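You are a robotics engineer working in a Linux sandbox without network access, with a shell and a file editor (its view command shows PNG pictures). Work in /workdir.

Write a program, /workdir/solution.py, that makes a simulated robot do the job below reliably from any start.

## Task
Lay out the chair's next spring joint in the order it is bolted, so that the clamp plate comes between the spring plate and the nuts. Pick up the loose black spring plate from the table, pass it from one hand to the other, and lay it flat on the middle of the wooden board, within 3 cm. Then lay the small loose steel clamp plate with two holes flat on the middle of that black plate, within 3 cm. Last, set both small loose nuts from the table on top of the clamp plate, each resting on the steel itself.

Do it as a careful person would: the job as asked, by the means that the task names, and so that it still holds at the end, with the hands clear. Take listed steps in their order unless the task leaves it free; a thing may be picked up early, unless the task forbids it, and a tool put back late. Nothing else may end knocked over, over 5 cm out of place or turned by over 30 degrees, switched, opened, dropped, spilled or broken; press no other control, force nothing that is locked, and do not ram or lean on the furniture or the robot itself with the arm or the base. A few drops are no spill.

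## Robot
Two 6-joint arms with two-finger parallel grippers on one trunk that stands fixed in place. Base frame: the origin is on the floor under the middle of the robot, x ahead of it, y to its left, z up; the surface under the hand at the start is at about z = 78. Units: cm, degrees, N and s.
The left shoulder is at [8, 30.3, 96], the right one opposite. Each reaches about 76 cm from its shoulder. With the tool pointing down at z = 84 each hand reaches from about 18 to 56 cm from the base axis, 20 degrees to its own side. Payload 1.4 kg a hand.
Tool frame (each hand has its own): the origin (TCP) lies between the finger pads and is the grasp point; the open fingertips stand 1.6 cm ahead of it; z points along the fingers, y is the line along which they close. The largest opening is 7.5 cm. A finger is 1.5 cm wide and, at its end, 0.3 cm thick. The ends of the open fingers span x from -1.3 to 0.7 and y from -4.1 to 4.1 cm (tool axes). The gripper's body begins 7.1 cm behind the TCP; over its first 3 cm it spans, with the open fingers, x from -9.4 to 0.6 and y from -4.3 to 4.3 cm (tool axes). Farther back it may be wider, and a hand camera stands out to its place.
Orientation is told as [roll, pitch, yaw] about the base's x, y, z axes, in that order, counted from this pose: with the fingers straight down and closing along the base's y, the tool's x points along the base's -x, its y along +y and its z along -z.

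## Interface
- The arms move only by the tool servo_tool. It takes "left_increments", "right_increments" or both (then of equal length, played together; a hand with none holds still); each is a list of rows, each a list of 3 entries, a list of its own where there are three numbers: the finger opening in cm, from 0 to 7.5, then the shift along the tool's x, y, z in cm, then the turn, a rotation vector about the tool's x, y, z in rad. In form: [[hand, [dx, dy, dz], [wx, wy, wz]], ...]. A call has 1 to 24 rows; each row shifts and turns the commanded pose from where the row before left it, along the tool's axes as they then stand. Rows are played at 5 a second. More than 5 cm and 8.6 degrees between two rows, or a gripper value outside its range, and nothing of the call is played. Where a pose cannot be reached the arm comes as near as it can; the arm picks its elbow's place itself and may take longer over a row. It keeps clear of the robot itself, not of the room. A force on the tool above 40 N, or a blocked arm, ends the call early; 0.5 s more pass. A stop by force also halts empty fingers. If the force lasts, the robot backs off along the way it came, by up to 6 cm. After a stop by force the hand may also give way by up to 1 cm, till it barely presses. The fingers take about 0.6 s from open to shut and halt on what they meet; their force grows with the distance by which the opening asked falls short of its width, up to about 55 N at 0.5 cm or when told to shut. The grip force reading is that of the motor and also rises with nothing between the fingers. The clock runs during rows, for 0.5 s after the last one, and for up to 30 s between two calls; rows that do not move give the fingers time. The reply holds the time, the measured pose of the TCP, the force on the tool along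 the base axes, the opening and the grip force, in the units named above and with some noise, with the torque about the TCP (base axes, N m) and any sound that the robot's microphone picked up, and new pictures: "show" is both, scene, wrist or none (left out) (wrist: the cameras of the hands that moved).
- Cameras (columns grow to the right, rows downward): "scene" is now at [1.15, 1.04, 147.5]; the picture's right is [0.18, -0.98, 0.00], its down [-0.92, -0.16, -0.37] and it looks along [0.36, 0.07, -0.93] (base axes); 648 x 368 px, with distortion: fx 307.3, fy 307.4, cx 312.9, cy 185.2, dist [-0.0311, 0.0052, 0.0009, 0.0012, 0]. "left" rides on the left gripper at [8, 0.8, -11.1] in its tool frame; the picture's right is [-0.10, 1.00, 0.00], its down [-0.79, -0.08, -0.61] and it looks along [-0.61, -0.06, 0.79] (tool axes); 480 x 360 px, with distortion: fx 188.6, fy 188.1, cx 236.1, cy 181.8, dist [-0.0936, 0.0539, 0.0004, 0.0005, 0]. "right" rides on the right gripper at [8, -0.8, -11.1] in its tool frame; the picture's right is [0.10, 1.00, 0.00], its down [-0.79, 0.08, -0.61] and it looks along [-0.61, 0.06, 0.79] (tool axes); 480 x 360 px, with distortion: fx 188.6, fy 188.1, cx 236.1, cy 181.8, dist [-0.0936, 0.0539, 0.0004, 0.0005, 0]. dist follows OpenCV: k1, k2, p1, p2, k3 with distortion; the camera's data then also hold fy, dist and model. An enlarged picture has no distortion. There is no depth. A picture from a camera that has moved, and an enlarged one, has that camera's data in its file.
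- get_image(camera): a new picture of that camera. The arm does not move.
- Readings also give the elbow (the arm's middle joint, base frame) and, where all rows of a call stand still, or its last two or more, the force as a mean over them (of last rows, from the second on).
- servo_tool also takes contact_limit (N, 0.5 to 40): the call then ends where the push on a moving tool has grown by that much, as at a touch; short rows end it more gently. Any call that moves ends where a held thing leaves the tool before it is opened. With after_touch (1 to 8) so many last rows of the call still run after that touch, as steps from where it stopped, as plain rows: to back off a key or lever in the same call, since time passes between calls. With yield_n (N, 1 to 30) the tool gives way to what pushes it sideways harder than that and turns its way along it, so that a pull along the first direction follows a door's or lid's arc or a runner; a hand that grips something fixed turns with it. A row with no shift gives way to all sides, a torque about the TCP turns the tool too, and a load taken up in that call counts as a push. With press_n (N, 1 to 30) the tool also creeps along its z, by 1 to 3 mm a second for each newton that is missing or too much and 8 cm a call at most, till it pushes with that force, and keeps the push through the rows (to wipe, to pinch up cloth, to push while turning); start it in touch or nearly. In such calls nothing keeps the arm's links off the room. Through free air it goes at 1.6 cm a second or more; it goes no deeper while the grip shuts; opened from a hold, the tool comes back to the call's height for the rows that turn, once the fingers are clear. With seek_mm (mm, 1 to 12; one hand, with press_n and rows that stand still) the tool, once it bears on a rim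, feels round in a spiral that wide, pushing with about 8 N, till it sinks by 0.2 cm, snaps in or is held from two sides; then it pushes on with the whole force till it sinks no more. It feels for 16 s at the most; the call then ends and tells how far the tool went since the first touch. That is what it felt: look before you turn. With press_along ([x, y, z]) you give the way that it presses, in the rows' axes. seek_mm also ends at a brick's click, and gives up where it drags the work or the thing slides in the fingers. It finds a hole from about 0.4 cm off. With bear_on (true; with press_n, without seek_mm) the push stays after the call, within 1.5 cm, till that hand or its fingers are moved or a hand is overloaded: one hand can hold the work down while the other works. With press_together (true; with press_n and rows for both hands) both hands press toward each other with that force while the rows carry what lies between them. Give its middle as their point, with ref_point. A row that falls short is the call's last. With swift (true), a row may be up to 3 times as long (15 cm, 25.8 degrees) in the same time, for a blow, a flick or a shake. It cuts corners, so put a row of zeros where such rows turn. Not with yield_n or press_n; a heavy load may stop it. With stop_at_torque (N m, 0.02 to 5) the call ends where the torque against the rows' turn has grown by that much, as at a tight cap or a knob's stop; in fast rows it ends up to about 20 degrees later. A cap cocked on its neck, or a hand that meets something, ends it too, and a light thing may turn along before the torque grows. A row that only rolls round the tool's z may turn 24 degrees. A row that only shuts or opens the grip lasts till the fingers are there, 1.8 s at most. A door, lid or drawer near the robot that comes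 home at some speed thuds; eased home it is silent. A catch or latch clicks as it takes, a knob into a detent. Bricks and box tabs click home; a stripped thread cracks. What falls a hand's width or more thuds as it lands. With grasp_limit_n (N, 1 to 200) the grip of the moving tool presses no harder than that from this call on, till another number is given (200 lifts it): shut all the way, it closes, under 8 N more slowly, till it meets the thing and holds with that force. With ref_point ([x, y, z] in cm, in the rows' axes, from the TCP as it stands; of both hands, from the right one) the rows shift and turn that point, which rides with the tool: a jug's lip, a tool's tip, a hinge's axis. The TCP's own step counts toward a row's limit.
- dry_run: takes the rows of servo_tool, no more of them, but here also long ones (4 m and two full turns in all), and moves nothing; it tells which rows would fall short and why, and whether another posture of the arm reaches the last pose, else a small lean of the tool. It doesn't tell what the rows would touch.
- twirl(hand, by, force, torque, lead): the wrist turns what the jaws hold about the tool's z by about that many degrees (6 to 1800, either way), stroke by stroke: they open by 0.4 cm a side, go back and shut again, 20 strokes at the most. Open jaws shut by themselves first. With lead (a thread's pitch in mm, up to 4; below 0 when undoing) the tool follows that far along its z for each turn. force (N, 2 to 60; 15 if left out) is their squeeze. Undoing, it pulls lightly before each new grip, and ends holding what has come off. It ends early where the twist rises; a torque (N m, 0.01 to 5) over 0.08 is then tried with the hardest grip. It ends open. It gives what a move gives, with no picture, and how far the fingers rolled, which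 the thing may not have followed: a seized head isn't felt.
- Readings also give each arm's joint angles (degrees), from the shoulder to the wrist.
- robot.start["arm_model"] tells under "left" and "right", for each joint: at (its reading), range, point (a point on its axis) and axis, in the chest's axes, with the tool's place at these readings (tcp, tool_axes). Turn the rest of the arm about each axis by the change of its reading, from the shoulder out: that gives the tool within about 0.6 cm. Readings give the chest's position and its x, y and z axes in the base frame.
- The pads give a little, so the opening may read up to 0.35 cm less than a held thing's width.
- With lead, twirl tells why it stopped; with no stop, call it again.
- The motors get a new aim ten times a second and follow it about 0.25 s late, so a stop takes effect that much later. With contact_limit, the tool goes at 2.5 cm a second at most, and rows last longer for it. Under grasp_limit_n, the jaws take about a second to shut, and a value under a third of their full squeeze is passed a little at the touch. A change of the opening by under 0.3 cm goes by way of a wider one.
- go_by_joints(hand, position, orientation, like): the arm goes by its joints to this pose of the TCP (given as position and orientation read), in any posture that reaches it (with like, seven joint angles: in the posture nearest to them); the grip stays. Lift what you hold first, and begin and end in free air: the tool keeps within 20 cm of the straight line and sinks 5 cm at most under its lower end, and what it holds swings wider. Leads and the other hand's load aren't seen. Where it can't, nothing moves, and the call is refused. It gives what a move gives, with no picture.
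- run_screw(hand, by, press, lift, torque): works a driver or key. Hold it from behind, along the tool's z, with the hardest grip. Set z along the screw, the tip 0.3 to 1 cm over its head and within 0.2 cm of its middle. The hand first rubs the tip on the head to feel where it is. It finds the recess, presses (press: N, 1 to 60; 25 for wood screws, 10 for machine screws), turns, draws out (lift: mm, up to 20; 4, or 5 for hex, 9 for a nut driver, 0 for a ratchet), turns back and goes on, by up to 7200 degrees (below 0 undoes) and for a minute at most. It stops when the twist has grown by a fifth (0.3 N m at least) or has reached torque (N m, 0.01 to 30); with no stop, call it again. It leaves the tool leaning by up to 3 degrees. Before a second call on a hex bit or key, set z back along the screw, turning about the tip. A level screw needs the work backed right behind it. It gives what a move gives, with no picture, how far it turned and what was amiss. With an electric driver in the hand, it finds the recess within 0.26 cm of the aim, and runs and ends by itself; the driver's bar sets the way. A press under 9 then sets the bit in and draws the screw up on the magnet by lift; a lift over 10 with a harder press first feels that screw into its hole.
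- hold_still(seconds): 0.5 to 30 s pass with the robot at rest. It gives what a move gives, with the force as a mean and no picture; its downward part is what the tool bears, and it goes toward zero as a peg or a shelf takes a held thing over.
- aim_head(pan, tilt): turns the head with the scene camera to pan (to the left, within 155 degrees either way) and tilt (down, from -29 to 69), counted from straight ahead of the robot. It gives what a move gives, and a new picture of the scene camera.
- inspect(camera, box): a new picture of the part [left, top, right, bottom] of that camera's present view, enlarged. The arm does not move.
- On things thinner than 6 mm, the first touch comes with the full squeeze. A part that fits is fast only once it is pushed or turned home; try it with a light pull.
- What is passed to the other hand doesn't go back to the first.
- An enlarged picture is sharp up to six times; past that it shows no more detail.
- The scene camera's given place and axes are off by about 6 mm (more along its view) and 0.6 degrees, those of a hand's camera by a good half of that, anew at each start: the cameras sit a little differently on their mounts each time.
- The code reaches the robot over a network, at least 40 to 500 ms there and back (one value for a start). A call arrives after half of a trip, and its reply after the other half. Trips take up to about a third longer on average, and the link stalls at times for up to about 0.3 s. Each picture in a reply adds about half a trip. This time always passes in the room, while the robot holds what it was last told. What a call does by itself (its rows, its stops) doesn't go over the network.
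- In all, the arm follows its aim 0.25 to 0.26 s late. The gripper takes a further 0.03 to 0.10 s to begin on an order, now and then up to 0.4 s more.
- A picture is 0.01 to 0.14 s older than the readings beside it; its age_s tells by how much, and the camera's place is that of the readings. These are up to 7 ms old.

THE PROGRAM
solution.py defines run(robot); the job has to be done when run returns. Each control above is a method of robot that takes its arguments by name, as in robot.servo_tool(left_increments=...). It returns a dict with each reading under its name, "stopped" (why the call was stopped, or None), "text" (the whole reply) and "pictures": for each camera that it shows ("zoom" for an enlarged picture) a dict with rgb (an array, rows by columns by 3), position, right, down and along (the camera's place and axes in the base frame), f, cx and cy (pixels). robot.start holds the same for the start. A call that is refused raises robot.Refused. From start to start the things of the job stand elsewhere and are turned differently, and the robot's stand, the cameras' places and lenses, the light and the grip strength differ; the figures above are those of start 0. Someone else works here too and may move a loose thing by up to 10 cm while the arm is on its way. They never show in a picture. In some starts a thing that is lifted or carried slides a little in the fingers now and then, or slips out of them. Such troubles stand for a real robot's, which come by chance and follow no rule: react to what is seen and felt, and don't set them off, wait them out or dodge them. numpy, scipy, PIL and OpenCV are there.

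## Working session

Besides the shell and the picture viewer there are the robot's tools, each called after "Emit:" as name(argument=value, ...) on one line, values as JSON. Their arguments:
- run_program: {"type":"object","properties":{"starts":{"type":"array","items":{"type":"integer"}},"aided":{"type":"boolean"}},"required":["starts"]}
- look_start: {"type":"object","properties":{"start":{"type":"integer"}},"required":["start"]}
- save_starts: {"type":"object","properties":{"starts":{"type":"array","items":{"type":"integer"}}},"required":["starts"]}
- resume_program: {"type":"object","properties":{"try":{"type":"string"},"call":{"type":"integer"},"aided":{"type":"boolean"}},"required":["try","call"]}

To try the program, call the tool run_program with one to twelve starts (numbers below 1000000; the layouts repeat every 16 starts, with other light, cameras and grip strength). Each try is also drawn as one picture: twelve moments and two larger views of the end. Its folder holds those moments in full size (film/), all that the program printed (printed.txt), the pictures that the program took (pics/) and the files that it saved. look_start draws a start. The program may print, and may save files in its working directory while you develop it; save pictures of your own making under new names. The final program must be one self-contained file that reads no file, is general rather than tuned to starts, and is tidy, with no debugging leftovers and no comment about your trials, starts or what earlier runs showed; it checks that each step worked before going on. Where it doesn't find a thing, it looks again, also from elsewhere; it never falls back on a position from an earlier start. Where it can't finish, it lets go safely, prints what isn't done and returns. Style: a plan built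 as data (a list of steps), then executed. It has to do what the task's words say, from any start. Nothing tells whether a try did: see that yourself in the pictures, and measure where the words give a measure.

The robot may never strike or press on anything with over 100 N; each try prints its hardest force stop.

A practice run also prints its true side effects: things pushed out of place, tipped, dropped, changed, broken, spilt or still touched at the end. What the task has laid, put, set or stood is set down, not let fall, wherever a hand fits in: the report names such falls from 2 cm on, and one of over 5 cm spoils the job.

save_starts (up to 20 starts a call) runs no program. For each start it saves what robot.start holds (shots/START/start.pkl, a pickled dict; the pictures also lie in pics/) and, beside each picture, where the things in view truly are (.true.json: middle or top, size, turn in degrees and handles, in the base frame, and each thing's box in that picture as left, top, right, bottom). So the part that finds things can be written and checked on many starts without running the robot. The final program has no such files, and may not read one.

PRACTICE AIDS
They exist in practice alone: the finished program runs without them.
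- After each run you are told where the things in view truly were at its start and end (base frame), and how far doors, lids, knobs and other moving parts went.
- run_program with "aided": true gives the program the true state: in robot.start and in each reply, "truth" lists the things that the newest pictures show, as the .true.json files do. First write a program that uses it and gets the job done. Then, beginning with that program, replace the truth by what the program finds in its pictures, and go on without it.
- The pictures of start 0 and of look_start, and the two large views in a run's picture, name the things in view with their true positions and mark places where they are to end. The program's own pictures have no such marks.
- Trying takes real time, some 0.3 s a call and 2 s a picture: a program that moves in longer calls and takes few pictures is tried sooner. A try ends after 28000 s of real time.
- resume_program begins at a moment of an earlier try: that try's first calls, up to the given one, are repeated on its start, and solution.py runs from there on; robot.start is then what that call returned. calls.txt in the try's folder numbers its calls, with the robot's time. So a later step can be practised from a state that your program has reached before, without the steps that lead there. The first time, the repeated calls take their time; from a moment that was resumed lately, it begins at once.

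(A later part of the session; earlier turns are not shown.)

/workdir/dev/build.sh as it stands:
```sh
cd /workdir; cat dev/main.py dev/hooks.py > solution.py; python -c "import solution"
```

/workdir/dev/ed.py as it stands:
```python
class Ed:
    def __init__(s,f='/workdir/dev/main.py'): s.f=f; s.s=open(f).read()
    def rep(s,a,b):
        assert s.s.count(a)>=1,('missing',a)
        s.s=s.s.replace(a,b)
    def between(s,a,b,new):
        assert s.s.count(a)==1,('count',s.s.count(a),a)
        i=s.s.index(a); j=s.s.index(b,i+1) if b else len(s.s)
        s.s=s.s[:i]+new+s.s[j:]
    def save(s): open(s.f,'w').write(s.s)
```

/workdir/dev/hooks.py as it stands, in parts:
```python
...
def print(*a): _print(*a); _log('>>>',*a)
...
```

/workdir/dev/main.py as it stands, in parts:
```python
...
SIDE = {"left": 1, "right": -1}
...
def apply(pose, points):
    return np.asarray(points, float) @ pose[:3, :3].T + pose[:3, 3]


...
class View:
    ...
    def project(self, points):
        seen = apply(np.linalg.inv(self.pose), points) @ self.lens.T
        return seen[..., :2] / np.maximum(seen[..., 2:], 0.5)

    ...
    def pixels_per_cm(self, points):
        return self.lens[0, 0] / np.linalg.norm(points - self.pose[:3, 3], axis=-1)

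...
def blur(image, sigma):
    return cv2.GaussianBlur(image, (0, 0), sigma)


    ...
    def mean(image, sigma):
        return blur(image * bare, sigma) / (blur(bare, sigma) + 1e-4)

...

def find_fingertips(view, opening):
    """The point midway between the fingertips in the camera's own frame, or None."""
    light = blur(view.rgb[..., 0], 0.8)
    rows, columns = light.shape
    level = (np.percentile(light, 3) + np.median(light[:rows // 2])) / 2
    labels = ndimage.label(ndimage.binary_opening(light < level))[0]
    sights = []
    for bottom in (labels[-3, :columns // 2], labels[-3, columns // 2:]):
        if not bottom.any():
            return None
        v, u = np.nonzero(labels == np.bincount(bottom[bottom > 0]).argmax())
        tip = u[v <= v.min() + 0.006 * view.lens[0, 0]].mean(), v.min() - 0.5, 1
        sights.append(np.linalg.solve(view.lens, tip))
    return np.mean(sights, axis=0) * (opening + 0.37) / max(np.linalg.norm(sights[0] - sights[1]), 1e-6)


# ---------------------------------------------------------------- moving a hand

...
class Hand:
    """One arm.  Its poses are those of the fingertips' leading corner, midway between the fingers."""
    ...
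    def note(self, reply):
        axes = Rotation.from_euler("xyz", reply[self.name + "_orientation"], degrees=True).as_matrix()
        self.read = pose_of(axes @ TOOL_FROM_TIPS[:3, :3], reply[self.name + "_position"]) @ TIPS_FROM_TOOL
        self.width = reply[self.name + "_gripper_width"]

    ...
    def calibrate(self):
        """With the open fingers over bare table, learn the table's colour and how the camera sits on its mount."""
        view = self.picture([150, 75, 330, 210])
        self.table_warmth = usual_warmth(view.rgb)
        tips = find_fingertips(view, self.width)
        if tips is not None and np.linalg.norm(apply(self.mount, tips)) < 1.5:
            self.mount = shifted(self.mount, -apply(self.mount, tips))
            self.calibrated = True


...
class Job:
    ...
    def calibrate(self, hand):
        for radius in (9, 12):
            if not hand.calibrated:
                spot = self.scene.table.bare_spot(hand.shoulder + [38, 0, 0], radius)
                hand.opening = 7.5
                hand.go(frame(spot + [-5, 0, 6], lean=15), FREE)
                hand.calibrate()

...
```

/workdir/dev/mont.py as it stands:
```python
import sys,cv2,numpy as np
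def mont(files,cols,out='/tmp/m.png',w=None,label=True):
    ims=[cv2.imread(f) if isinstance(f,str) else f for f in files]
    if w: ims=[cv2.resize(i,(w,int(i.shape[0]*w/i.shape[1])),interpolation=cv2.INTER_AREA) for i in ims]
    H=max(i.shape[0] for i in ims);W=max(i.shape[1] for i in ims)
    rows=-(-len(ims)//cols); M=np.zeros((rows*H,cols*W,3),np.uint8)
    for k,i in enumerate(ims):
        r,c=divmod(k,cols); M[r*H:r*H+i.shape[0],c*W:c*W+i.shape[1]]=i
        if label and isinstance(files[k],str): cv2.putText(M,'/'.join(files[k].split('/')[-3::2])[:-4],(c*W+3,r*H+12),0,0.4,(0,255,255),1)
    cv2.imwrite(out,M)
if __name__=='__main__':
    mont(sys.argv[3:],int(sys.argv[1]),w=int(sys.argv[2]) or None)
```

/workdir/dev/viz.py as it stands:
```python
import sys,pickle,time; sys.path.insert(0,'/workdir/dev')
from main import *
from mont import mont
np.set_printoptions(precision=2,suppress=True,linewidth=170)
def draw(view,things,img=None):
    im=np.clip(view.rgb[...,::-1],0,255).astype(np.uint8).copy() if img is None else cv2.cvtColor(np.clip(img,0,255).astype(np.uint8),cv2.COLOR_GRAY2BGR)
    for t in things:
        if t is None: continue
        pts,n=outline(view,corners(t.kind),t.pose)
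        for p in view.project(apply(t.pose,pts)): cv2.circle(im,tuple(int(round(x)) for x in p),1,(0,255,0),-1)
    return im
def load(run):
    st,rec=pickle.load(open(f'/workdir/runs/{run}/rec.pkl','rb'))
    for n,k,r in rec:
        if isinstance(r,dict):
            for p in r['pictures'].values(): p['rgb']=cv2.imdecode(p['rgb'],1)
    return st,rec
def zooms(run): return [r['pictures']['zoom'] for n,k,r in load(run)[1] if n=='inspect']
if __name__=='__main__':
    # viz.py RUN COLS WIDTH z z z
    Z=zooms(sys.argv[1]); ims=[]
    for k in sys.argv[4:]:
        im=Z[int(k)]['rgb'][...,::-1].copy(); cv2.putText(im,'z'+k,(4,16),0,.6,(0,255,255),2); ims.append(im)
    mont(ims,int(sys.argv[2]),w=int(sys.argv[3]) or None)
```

Emit:
run_program(starts=[2,9,10,11,12,13,14,15], aided=true)

```text
start 2: the program ran to its end; ended at 231 s after 145 calls; force stops 0; side effects: none; picture: runs/011_start2/film.png
truly, at the start (base frame, cm): new spring plate middle [48.1, -37.3, 78.3], turned 0.0 degrees; backing board top [50.0, 4.0, 79.8], turned -90.0 degrees; loose clamp plate middle [43.0, 18.0, 78.2], turned 0.0 degrees
truly, at the end (base frame, cm): new spring plate middle [50.3, 3.9, 80.1], turned 120.0 degrees; backing board top [50.0, 4.0, 79.8], turned -90.0 degrees; loose clamp plate middle [50.6, 3.4, 80.6], turned 45.0 degrees; upper rear outer nut middle [49.5, 4.5, 81.1], turned -105.0 degrees; upper rear inner nut middle [50.8, 3.0, 81.1], turned -105.0 degrees
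truly, parts that move: drill trigger slides from 0 (shut) to 8 (open) mm: -0 at the start, -0 to -0 on the way, -0 at the end; release button of the drill battery slides from 0 (shut) to 2 (open) mm: -0 at the start, -0 to -0 on the way, -0 at the end; drill chuck turns from 0 (shut) to 360 (open) degrees: -0 at the start, -0 to -0 on the way, -0 at the end; drill direction switch slides from -4 (shut) to 4 (open) mm: -3.5 at the start, -3.5 to -3.5 on the way, -3.5 at the end
pass the spring plate over and lay it on the board
lay the clamp plate on the spring plate
set the first nut on the clamp plate
set the second nut on the clamp plate

start 9: the program ran to its end; ended at 258 s after 140 calls; force stops 0; side effects: none; picture: runs/011_start9/film.png
truly, at the start (base frame, cm): new spring plate middle [41.2, -41.9, 78.3], turned 0.0 degrees; backing board top [45.0, -1.0, 79.8], turned -90.0 degrees; loose clamp plate middle [36.4, 15.1, 78.2], turned 0.0 degrees
truly, at the end (base frame, cm): new spring plate middle [45.1, -0.9, 80.1], turned 105.0 degrees; backing board top [45.0, -1.0, 79.8], turned -90.0 degrees; loose clamp plate middle [45.2, -1.3, 80.6], turned 29.0 degrees; upper rear outer nut middle [44.3, -0.2, 81.1], turned -121.0 degrees; upper rear inner nut middle [45.4, -2.2, 81.1], turned -122.0 degrees; combination spanner middle [64.5, 60.0, 78.3], turned -78.0 degrees
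truly, parts that move: release button of the drill battery slides from 0 (shut) to 2 (open) mm: -0 at the start, -0 to -0 on the way, -0 at the end; drill trigger slides from 0 (shut) to 8 (open) mm: -0 at the start, -0 to -0 on the way, -0 at the end; drill direction switch slides from -4 (shut) to 4 (open) mm: -3.5 at the start, -3.5 to -3.5 on the way, -3.5 at the end; drill chuck turns from 0 (shut) to 360 (open) degrees: -0 at the start, -0 to -0 on the way, -0 at the end
pass the spring plate over and lay it on the board
lay the clamp plate on the spring plate
set the first nut on the clamp plate
set the second nut on the clamp plate

start 10: the program ran to its end; ended at 222 s after 142 calls; force stops 0; side effects: none; picture: runs/011_start10/film.png
truly, at the start (base frame, cm): new spring plate middle [43.7, -19.7, 78.3], turned 0.0 degrees; backing board top [45.0, -1.0, 79.8], turned -90.0 degrees; loose clamp plate middle [38.0, 13.0, 78.2], turned 0.0 degrees
truly, at the end (base frame, cm): new spring plate middle [45.5, -1.1, 80.1], turned 104.0 degrees; backing board top [45.0, -1.0, 79.8], turned -90.0 degrees; loose clamp plate middle [45.7, -1.5, 80.6], turned 44.0 degrees; upper rear outer nut middle [44.9, -0.7, 81.1], turned -107.0 degrees; upper rear inner nut middle [46.4, -2.4, 81.1], turned -106.0 degrees
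truly, parts that move: drill trigger slides from 0 (shut) to 8 (open) mm: -0 at the start, -0 to -0 on the way, -0 at the end; drill direction switch slides from -4 (shut) to 4 (open) mm: -3.5 at the start, -3.5 to -3.5 on the way, -3.5 at the end; release button of the drill battery slides from 0 (shut) to 2 (open) mm: -0 at the start, -0 to -0 on the way, -0 at the end; drill chuck turns from 0 (shut) to 360 (open) degrees: -0 at the start, -0 to -0 on the way, -0 at the end
pass the spring plate over and lay it on the board
lay the clamp plate on the spring plate
set the first nut on the clamp plate
set the second nut on the clamp plate

start 11: the program ran to its end; ended at 241 s after 141 calls; force stops 0; side effects: none; picture: runs/011_start11/film.png
truly, at the start (base frame, cm): new spring plate middle [42.1, -30.2, 78.3], turned 0.0 degrees; backing board top [45.0, 4.0, 79.8], turned -90.0 degrees; loose clamp plate middle [36.5, 16.7, 78.2], turned 0.0 degrees
truly, at the end (base frame, cm): new spring plate middle [45.3, 3.9, 80.1], turned 104.0 degrees; backing board top [45.0, 4.0, 79.8], turned -90.0 degrees; loose clamp plate middle [45.4, 3.7, 80.6], turned 43.0 degrees; upper rear outer nut middle [44.3, 4.8, 81.1], turned -108.0 degrees; upper rear inner nut middle [45.5, 3.1, 81.1], turned -109.0 degrees
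truly, parts that move: release button of the drill battery slides from 0 (shut) to 2 (open) mm: -0 at the start, -0 to -0 on the way, -0 at the end; drill trigger slides from 0 (shut) to 8 (open) mm: -0 at the start, -0 to -0 on the way, -0 at the end; drill chuck turns from 0 (shut) to 360 (open) degrees: -0 at the start, -0 to -0 on the way, -0 at the end; drill direction switch slides from -4 (shut) to 4 (open) mm: -3.5 at the start, -3.5 to -3.5 on the way, -3.5 at the end
pass the spring plate over and lay it on the board
lay the clamp plate on the spring plate
set the first nut on the clamp plate
set the second nut on the clamp plate

start 12: the program ran to its end; ended at 264 s after 158 calls; force stops 0; side effects: none; picture: runs/011_start12/film.png
truly, at the start (base frame, cm): new spring plate middle [45.8, -31.6, 78.3], turned 0.0 degrees; backing board top [50.0, 4.0, 79.8], turned -90.0 degrees; loose clamp plate middle [41.4, 18.3, 78.2], turned 0.0 degrees
truly, at the end (base frame, cm): new spring plate middle [49.4, 4.4, 80.1], turned 119.0 degrees; backing board top [50.0, 4.0, 79.8], turned -90.0 degrees; loose clamp plate middle [49.7, 3.9, 80.6], turned 28.0 degrees; upper rear outer nut middle [50.5, 2.8, 81.1], turned 178.0 degrees; upper rear inner nut middle [49.2, 5.0, 81.1], turned 178.0 degrees
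truly, parts that move: release button of the drill battery slides from 0 (shut) to 2 (open) mm: -0 at the start, -0 to -0 on the way, -0 at the end; drill trigger slides from 0 (shut) to 8 (open) mm: -0 at the start, -0 to -0 on the way, -0 at the end; drill direction switch slides from -4 (shut) to 4 (open) mm: -3.5 at the start, -3.5 to -3.5 on the way, -3.5 at the end; drill chuck turns from 0 (shut) to 360 (open) degrees: -0 at the start, -0 to -0 on the way, -0 at the end
pass the spring plate over and lay it on the board
lay the clamp plate on the spring plate
set the first nut on the clamp plate
  setback: the nut is not where it was
set the first nut on the clamp plate
set the second nut on the clamp plate

start 13: the program ran to its end; ended at 294 s after 145 calls; force stops 0; side effects: none; picture: runs/011_start13/film.png
truly, at the start (base frame, cm): new spring plate middle [41.1, -23.7, 78.3], turned 0.0 degrees; backing board top [45.0, -1.0, 79.8], turned -90.0 degrees; loose clamp plate middle [37.0, 13.3, 78.2], turned 0.0 degrees
truly, at the end (base frame, cm): new spring plate middle [45.5, -1.1, 80.1], turned 104.0 degrees; backing board top [45.0, -1.0, 79.8], turned -90.0 degrees; loose clamp plate middle [45.4, -1.2, 80.6], turned 29.0 degrees; upper rear outer nut middle [44.7, -0.2, 81.1], turned -121.0 degrees; upper rear inner nut middle [46.2, -2.3, 81.1], turned -122.0 degrees
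truly, parts that move: drill trigger slides from 0 (shut) to 8 (open) mm: -0 at the start, -0 to -0 on the way, -0 at the end; release button of the drill battery slides from 0 (shut) to 2 (open) mm: -0 at the start, -0 to -0 on the way, -0 at the end; drill chuck turns from 0 (shut) to 360 (open) degrees: -0 at the start, -0 to -0 on the way, -0 at the end; drill direction switch slides from -4 (shut) to 4 (open) mm: -3.5 at the start, -3.5 to -3.5 on the way, -3.5 at the end
pass the spring plate over and lay it on the board
lay the clamp plate on the spring plate
set the first nut on the clamp plate
set the second nut on the clamp plate

start 14: the program ran to its end; ended at 219 s after 138 calls; force stops 0; side effects: none; picture: runs/011_start14/film.png
truly, at the start (base frame, cm): new spring plate middle [36.6, -40.1, 78.3], turned 0.0 degrees; backing board top [40.0, -1.0, 79.8], turned -90.0 degrees; loose clamp plate middle [32.5, 16.8, 78.2], turned 0.0 degrees
truly, at the end (base frame, cm): new spring plate middle [40.1, -0.8, 80.1], turned 105.0 degrees; backing board top [40.0, -1.0, 79.8], turned -90.0 degrees; loose clamp plate middle [40.0, -0.8, 80.6], turned 30.0 degrees; upper rear outer nut middle [39.7, -0.1, 81.1], turned -120.0 degrees; upper rear inner nut middle [40.9, -2.5, 81.1], turned -120.0 degrees; combination spanner middle [59.5, 60.0, 78.3], turned -78.0 degrees
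truly, parts that move: drill trigger slides from 0 (shut) to 8 (open) mm: -0 at the start, -0 to -0 on the way, -0 at the end; drill direction switch slides from -4 (shut) to 4 (open) mm: -3.5 at the start, -3.5 to -3.5 on the way, -3.5 at the end; release button of the drill battery slides from 0 (shut) to 2 (open) mm: -0 at the start, -0 to -0 on the way, -0 at the end; drill chuck turns from 0 (shut) to 360 (open) degrees: -0 at the start, -0 to -0 on the way, -0 at the end
pass the spring plate over and lay it on the board
lay the clamp plate on the spring plate
set the first nut on the clamp plate
set the second nut on the clamp plate

start 15: the program ran to its end; ended at 261 s after 150 calls; force stops 0; side effects: none; picture: runs/011_start15/film.png
truly, at the start (base frame, cm): new spring plate middle [43.3, -27.5, 78.3], turned 0.0 degrees; backing board top [45.0, 4.0, 79.8], turned -90.0 degrees; loose clamp plate middle [37.8, 19.9, 78.2], turned 0.0 degrees; combination spanner middle [72.0, -9.2, 78.3], turned -172.0 degrees; drill battery middle [71.4, -16.9, 80.8], turned 87.0 degrees
truly, at the end (base frame, cm): new spring plate middle [45.2, 3.7, 80.1], turned 119.0 degrees; backing board top [45.0, 4.0, 79.8], turned -90.0 degrees; loose clamp plate middle [45.6, 3.3, 80.6], turned 44.0 degrees; upper rear outer nut middle [44.7, 4.0, 81.1], turned -166.0 degrees; upper rear inner nut middle [46.5, 2.3, 81.1], turned -106.0 degrees
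truly, parts that move: drill direction switch slides from -4 (shut) to 4 (open) mm: -3.5 at the start, -3.5 to -3.5 on the way, -3.5 at the end; release button of the drill battery slides from 0 (shut) to 2 (open) mm: -0 at the start, -0 to -0 on the way, -0 at the end; drill chuck turns from 0 (shut) to 360 (open) degrees: -0 at the start, -0 to -0 on the way, -0 at the end; drill trigger slides from 0 (shut) to 8 (open) mm: -0 at the start, -0 to -0 on the way, -0 at the end
pass the spring plate over and lay it on the board
lay the clamp plate on the spring plate
set the first nut on the clamp plate
  setback: the nut is not where it was
set the first nut on the clamp plate
set the second nut on the clamp plate
```

```bash
cd /workdir && cp dev/main.py dev/main_v011.py; cat > dev/sum.sh <<'E'
for d in /workdir/runs/$1_*; do echo "== $(basename $d): hand edges min $(grep -B1 ' sight ' $d/log.txt | grep -o 'edges z[0-9]* [0-9.]*' | awk '{print $3}' | sort | head -2 | tr '\n' ' ') grips $(grep 'GRIP 0 ' $d/log.txt | awk '{print $2 $6}' | tr '\n' ' ')"; grep '!!\|setback\|not done\|Traceback\|FINGERS False' $d/log.txt | cut -c1-220; done
E
sh dev/sum.sh 011
```

```text
== 011_start10: hand edges min 0.47 0.49  grips r5.81 l5.86 l2.24 l0.98 l1.0 
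    z5 r FINGERS False 0.164 [-7.34 -0.8  12.64]
    z6 r FINGERS False 0.162 [-7.34 -0.8  12.64]
== 011_start11: hand edges min 0.53 0.55  grips r5.81 l5.85 l2.3 l0.99 l1.01 
    z5 r FINGERS False 0.169 [-7.53 -0.72 12.54]
== 011_start12: hand edges min 0.54 0.59  grips r5.81 l5.86 l2.28 l1.0 l1.0 
    z5 r FINGERS False 0.182 [-7.36 -0.78 12.64]
>>>   setback: the nut is not where it was
== 011_start13: hand edges min 0.45 0.55  grips r5.77 l5.85 l2.26 l1.02 l0.96 
    z5 r FINGERS False 0.19 [-7.49 -0.65 12.66]
== 011_start14: hand edges min 0.57 0.60  grips r5.79 l5.87 l2.28 l0.99 l0.98 
== 011_start15: hand edges min 0.59 0.64  grips r5.8 l5.86 l2.26 l1.02 l0.99 
    z5 r FINGERS False 0.154 [-7.39 -0.97 12.65]
>>>   setback: the nut is not where it was
== 011_start2: hand edges min 0.57 0.57  grips r5.77 l5.85 l2.24 l0.99 l0.99 
    z5 r FINGERS False 0.176 [-7.31 -0.91 12.55]
== 011_start9: hand edges min 0.51 0.57  grips r5.78 l5.85 l2.28 l1.0 l0.97 
```

View /workdir/runs/011_start14/film.png

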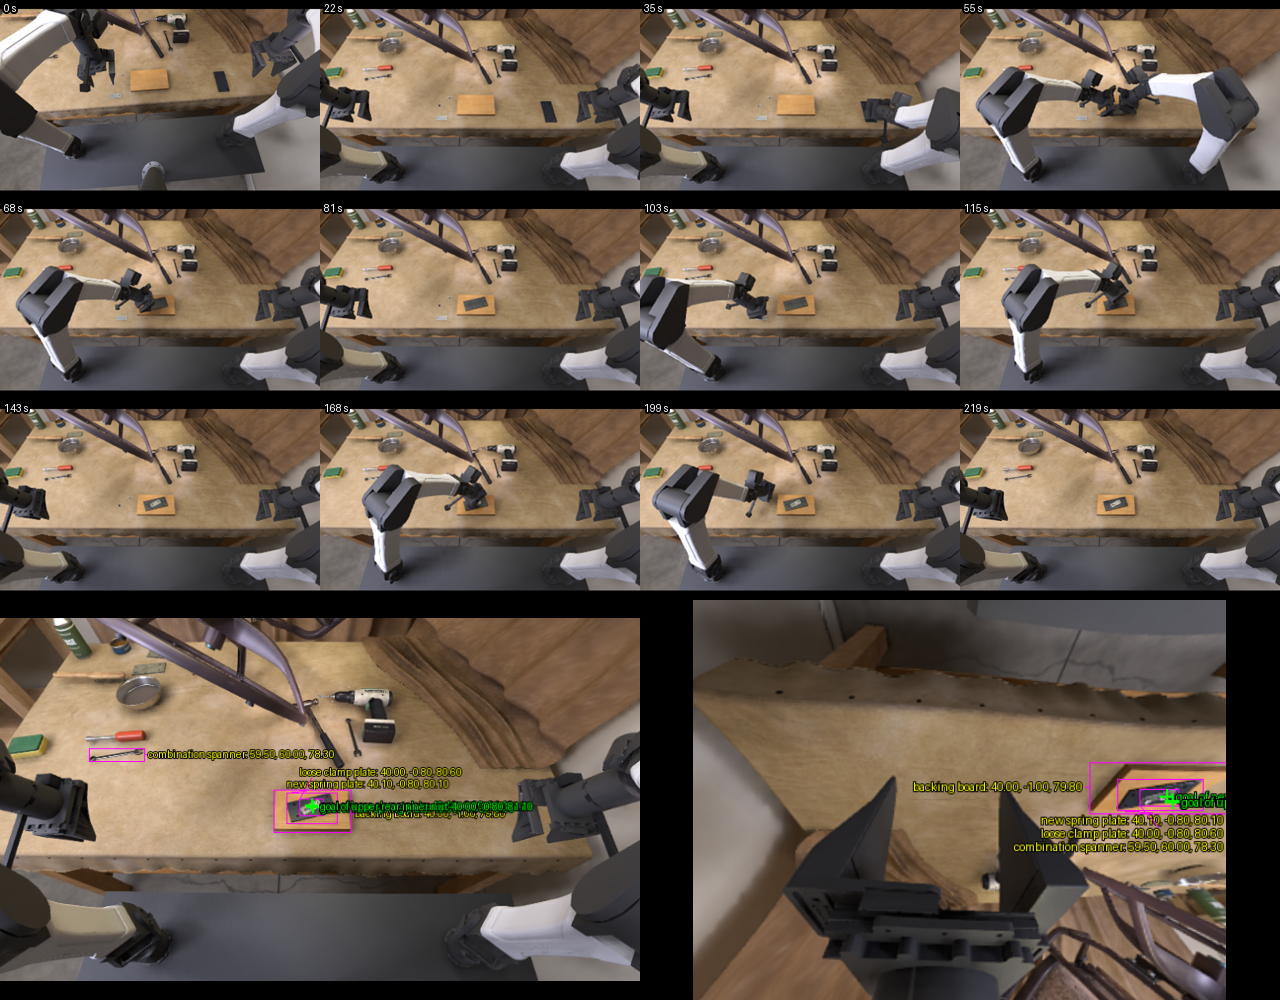

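```bash
cd /workdir && python - <<'E'
import sys; sys.path.insert(0,'/workdir/dev')
from viz import *
ims=[]
for run,zs in (('011_start10',(5,6)),('011_start11',(5,6)),('011_start12',(5,)),('011_start13',(5,)),('011_start2',(5,)),('011_start9',(5,))):
    Z=zooms(run)
    ims+=[Z[z]['rgb'][...,::-1].copy() for z in zs]
mont(ims,4,w=400)
E
grep -h -B1 FINGERS runs/011_start1[01]/log.txt | cut -c1-150
```

```text
      truth ing p[43.7, -19.7, 78.3]0/0 amp p[38.0, 13.0, 78.2]0/0
    z5 r FINGERS False 0.164 [-7.34 -0.8  12.64]
--
      truth ing p[43.7, -19.7, 78.3]0/0 amp p[38.0, 13.0, 78.2]0/0
    z6 r FINGERS False 0.162 [-7.34 -0.8  12.64]
--
      truth ing p[40.7, -2.2, 82.1]90/2 amp p[38.0, 13.0, 78.2]0/0 outer[45.0, 19.0, 78.3]-90/0
    z10 l FINGERS True 0.138 [-7.37  0.8  12.9 ]
--
      truth ing p[42.1, -30.2, 78.3]0/0 amp p[36.5, 16.7, 78.2]0/0
    z5 r FINGERS False 0.169 [-7.53 -0.72 12.54]
--
      truth ing p[42.1, -30.2, 78.3]0/0 amp p[36.5, 16.7, 78.2]0/0
    z6 r FINGERS True 0.178 [-6.89 -0.94 12.75]
--
      truth ing p[40.8, 2.6, 82.5]88/2 amp p[36.5, 16.7, 78.2]0/0 outer[45.0, 24.0, 78.3]-90/0 inner[50.0, 19.0, 78.3]-90/0
    z10 l FINGERS True 0.153 [-7.45  0.4  12.65]
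```

View /tmp/m.png

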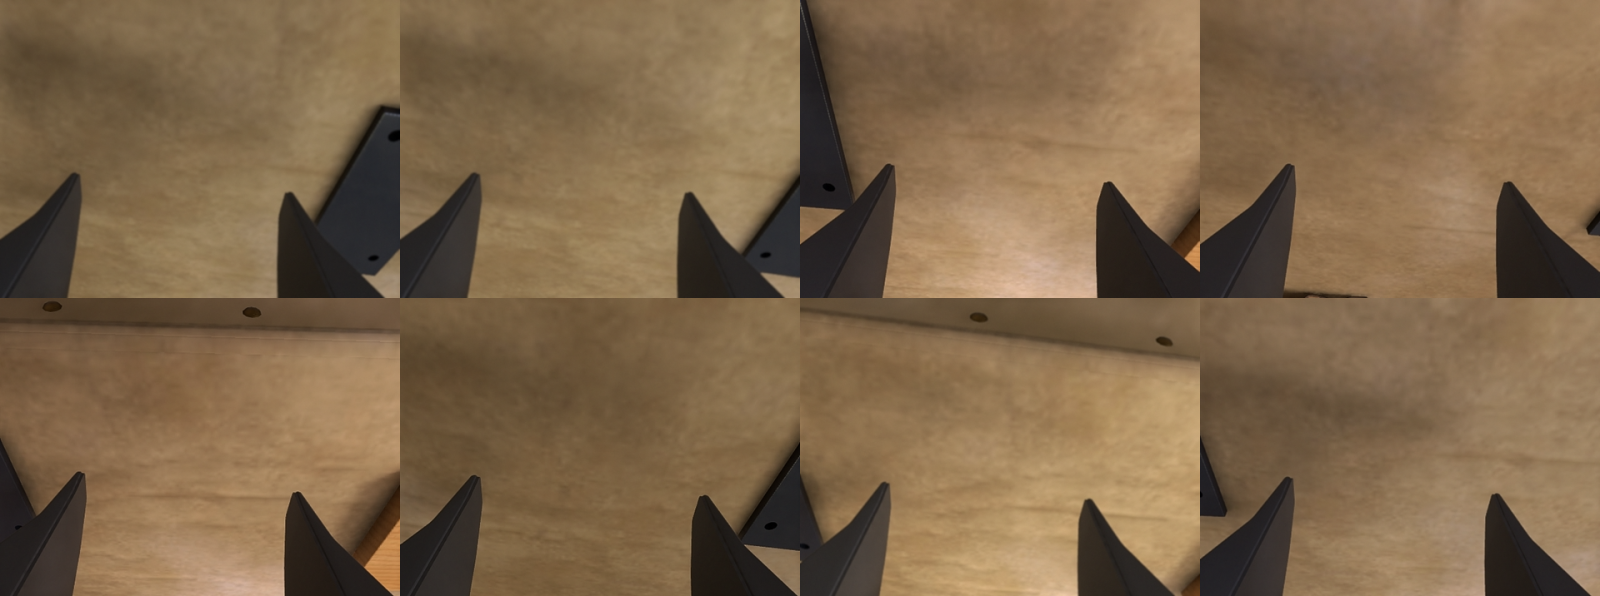

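```bash
cd /workdir && cat > /tmp/e1.py <<'E'
import sys; sys.path.insert(0,'/workdir/dev')
from ed import Ed
e=Ed()
e.between("def find_fingertips","# ---------------------------------------------------------------- moving",'''def find_fingertips(view, expected):
    """Given where the two fingertips should be, the point midway between them in the camera's own frame, or None."""
    light = blur(view.rgb[..., 0], 0.8)
    rows, columns = np.indices(light.shape)
    sights = []
    for (u, v), scale in zip(view.project(expected), view.pixels_per_cm(expected)):
        window = (np.abs(columns - u) < 1.1 * scale) & (np.abs(rows - v - 0.4 * scale) < 1.5 * scale)
        level = np.mean(np.percentile(light[window], [3, 70]))
        labels, count = ndimage.label(ndimage.binary_opening(light < level) & window)
        if not count:
            return None
        v, u = np.nonzero(labels == np.bincount(labels[labels > 0]).argmax())
        sights.append(np.linalg.solve(view.lens, [u[v <= v.min() + 0.09 * scale].mean(), v.min() - 0.5, 1]))
    return np.mean(sights, axis=0) * np.linalg.norm(expected[0] - expected[1]) / np.linalg.norm(sights[0] - sights[1])


''')
e.rep("        tips = find_fingertips(view, self.width)\n","        tips = find_fingertips(view, apply(self.pose, [[0, side * (self.width / 2 + 0.185), 0] for side in (1, -1)]))\n")
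e.rep("np.linalg.norm(apply(self.mount, tips)) < 1.5","np.linalg.norm(apply(self.mount, tips)) < 1.2")
e.save()
E
python /tmp/e1.py; cat > /tmp/t8.py <<'E'
import sys,glob; sys.path.insert(0,'/workdir/dev')
from replay import *
from multiprocessing import Pool
def one(run):
    st,rec=load(run); out=[]
    class R:
        start=st
        def inspect(s,**k): return cur
    hands={n:Hand(R(),n) for n in SIDE}
    for n,k,r in rec:
        if n=='servo_tool':
            for h in hands.values(): h.note(r)
        if n=='inspect' and k['box']==[150,75,330,210]:
            cur=r; h=Hand(R(),k['camera']); h.read,h.width=hands[h.name].read,hands[h.name].width; m=h.mount[:3,3].copy(); h.calibrate(); out.append(f"{h.name[0]} {h.calibrated} {h.mount[:3,3]} d{np.linalg.norm(h.mount[:3,3]-m):.2f}")
    old=[l.split(']')[0].split('[')[1] for l in open(f'/workdir/runs/{run}/log.txt') if 'FINGERS True' in l]
    return f"{run} {out} old {old}"
for o in Pool(2).map(one,[r.split('/')[-1] for r in sorted(glob.glob('runs/01[01]_*'))]): print(o)
E
python /tmp/t8.py
```

```text
010_start1 ['r True [-7.79 -0.75 12.57] d0.30', 'l True [-7.51  0.69 12.82] d0.30'] old ['-7.83 -0.76 12.6 ', '-7.52  0.68 12.84']
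010_start2 ['r True [-8.05 -0.61 13.28] d1.09', 'r True [-8.04 -0.6  13.26] d1.07', 'l True [-7.8   0.8  12.23] d0.44'] old ['-8.04 -0.6  13.23', '-7.82  0.8  12.24']
010_start4 ['r True [-7.41 -0.65 12.52] d0.32', 'r True [-7.41 -0.65 12.52] d0.32', 'l True [-7.27  0.56 12.35] d0.49'] old ['-7.41 -0.65 12.52', '-7.27  0.56 12.36']
010_start5 ['r True [-7.88 -1.04 12.78] d0.60', 'r True [-8.17 -0.94 13.2 ] d1.03', 'l True [-7.48  0.75 13.12] d0.50'] old ['-8.14 -0.94 13.18', '-7.48  0.75 13.11']
010_start6 ['r True [-7.96 -0.78 13.38] d0.95', 'l True [-7.19  0.88 12.2 ] d0.45'] old ['-7.94 -0.79 13.36', '-7.19  0.87 12.21']
010_start8 ['r True [-7.28 -0.49 12.54] d0.34', 'l True [-7.42  0.57 12.64] d0.16'] old ['-7.28 -0.49 12.54', '-7.41  0.57 12.63']
011_start10 ['r False [-7.34 -0.8  12.64] d0.00', 'r True [-7.38 -0.38 12.81] d0.45', 'l True [-7.36  0.8  12.89] d0.36'] old ['-7.37  0.8  12.9 ']
011_start11 ['r True [-6.89 -0.94 12.75] d0.71', 'r True [-6.89 -0.94 12.75] d0.71', 'l True [-7.44  0.4  12.63] d0.26'] old ['-6.89 -0.94 12.75', '-7.45  0.4  12.65']
011_start12 ['r True [-7.37 -0.59 12.66] d0.19', 'r True [-7.35 -0.58 12.66] d0.19', 'l True [-7.14  0.9  12.72] d0.50'] old ['-7.36 -0.59 12.68', '-7.13  0.89 12.7 ']
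011_start13 ['r True [-7.02 -0.6  11.87] d0.92', 'r True [-7.02 -0.6  11.88] d0.92', 'l True [-7.47  1.34 12.78] d0.65'] old ['-7.02 -0.6  11.88', '-7.49  1.34 12.81']
011_start14 ['r True [-7.72 -0.32 12.43] d0.63', 'l True [-7.11  0.66 12.14] d0.64'] old ['-7.71 -0.32 12.41', '-7.09  0.66 12.15']
011_start15 ['r True [-7.58 -0.71 12.42] d0.39', 'r True [-7.58 -0.71 12.42] d0.39', 'l True [-7.32  0.93 12.3 ] d0.45'] old ['-7.58 -0.71 12.42', '-7.32  0.93 12.3 ']
011_start2 ['r True [-8.05 -0.61 13.28] d1.09', 'r True [-8.04 -0.6  13.27] d1.07', 'l True [-7.8   0.8  12.23] d0.44'] old ['-8.03 -0.6  13.22', '-7.83  0.8  12.25']
011_start9 ['r True [-7.7  -0.75 13.1 ] d0.56', 'l True [-6.72  0.84 12.21] d0.92'] old ['-7.72 -0.74 13.12', '-6.72  0.83 12.22']
```

```bash
cd /workdir && cat > /tmp/e1.py <<'E'
import sys; sys.path.insert(0,'/workdir/dev')
from ed import Ed
e=Ed()
e.rep("np.linalg.norm(apply(self.mount, tips)) < 1.2","np.linalg.norm(apply(self.mount, tips)) < 1.8")
e.rep('''        sights.append(np.linalg.solve(view.lens, [u[v''','''        if np.ptp(u[v < v.min() + 0.7 * scale]) > 0.9 * scale:      # something dark lies behind the finger
            return None
        sights.append(np.linalg.solve(view.lens, [u[v''')
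e.save()
E
python /tmp/e1.py; python /tmp/t8.py | cut -c1-140;  python dev/viz.py 010_start5 2 400 5 6
```

```text
010_start1 ['r False [-7.56 -0.94 12.66] d0.00', 'l False [-7.56  0.9  12.61] d0.00'] old ['-7.83 -0.76 12.6 ', '-7.52  0.68 12.84']
010_start2 ['r True [-8.05 -0.61 13.28] d1.09', 'r True [-8.04 -0.6  13.26] d1.07', 'l False [-7.6   0.7  12.61] d0.00'] old ['-8.04 -0.6  1
010_start4 ['r False [-7.64 -0.84 12.64] d0.00', 'r False [-7.64 -0.84 12.64] d0.00', 'l False [-7.51  0.92 12.57] d0.00'] old ['-7.41 -0.65
010_start5 ['r False [-7.36 -0.83 12.58] d0.00', 'r False [-7.36 -0.83 12.58] d0.00', 'l False [-7.57  0.73 12.63] d0.00'] old ['-8.14 -0.94
010_start6 ['r False [-7.48 -0.68 12.56] d0.00', 'l False [-7.38  0.84 12.61] d0.00'] old ['-7.94 -0.79 13.36', '-7.19  0.87 12.21']
010_start8 ['r False [-7.4  -0.79 12.66] d0.00', 'l False [-7.51  0.7  12.61] d0.00'] old ['-7.28 -0.49 12.54', '-7.41  0.57 12.63']
011_start10 ['r False [-7.34 -0.8  12.64] d0.00', 'r True [-7.38 -0.38 12.81] d0.45', 'l False [-7.52  0.66 12.6 ] d0.00'] old ['-7.37  0.8 
011_start11 ['r False [-7.53 -0.72 12.54] d0.00', 'r False [-7.53 -0.72 12.54] d0.00', 'l False [-7.48  0.65 12.59] d0.00'] old ['-6.89 -0.9
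011_start12 ['r False [-7.36 -0.78 12.64] d0.00', 'r False [-7.36 -0.78 12.64] d0.00', 'l False [-7.57  0.67 12.62] d0.00'] old ['-7.36 -0.5
011_start13 ['r False [-7.49 -0.65 12.66] d0.00', 'r False [-7.49 -0.65 12.66] d0.00', 'l True [-7.47  1.34 12.78] d0.65'] old ['-7.02 -0.6 
011_start14 ['r False [-7.36 -0.77 12.67] d0.00', 'l False [-7.56  0.67 12.6 ] d0.00'] old ['-7.71 -0.32 12.41', '-7.09  0.66 12.15']
011_start15 ['r False [-7.39 -0.97 12.65] d0.00', 'r False [-7.39 -0.97 12.65] d0.00', 'l False [-7.6   0.78 12.62] d0.00'] old ['-7.58 -0.7
011_start2 ['r True [-8.05 -0.61 13.28] d1.09', 'r True [-8.04 -0.6  13.27] d1.07', 'l False [-7.6   0.7  12.61] d0.00'] old ['-8.03 -0.6  1
011_start9 ['r False [-7.35 -0.78 12.66] d0.00', 'l False [-7.52  0.69 12.63] d0.00'] old ['-7.72 -0.74 13.12', '-6.72  0.83 12.22']
```

View /tmp/m.png

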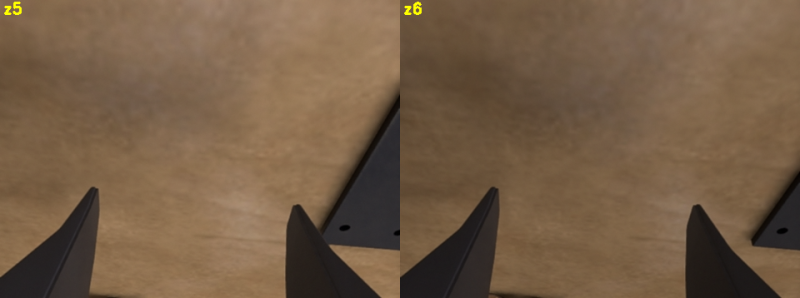

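```bash
cd /workdir && sed -i 's/np.ptp(u\[v < v.min() + 0.7 \* scale\]) > 0.9 \* scale/np.ptp(u[v < v.min() + 0.3 * scale]) > 0.75 * scale/' dev/main.py; python /tmp/t8.py | cut -c1-140 | grep False; sh dev/build.sh
```

```text
010_start5 ['r False [-7.36 -0.83 12.58] d0.00', 'r True [-8.17 -0.94 13.2 ] d1.03', 'l True [-7.48  0.75 13.12] d0.50'] old ['-8.14 -0.94 1
011_start10 ['r False [-7.34 -0.8  12.64] d0.00', 'r True [-7.38 -0.38 12.81] d0.45', 'l True [-7.36  0.8  12.89] d0.36'] old ['-7.37  0.8  
011_start11 ['r False [-7.53 -0.72 12.54] d0.00', 'r True [-6.89 -0.94 12.75] d0.71', 'l True [-7.44  0.4  12.63] d0.26'] old ['-6.89 -0.94 
```

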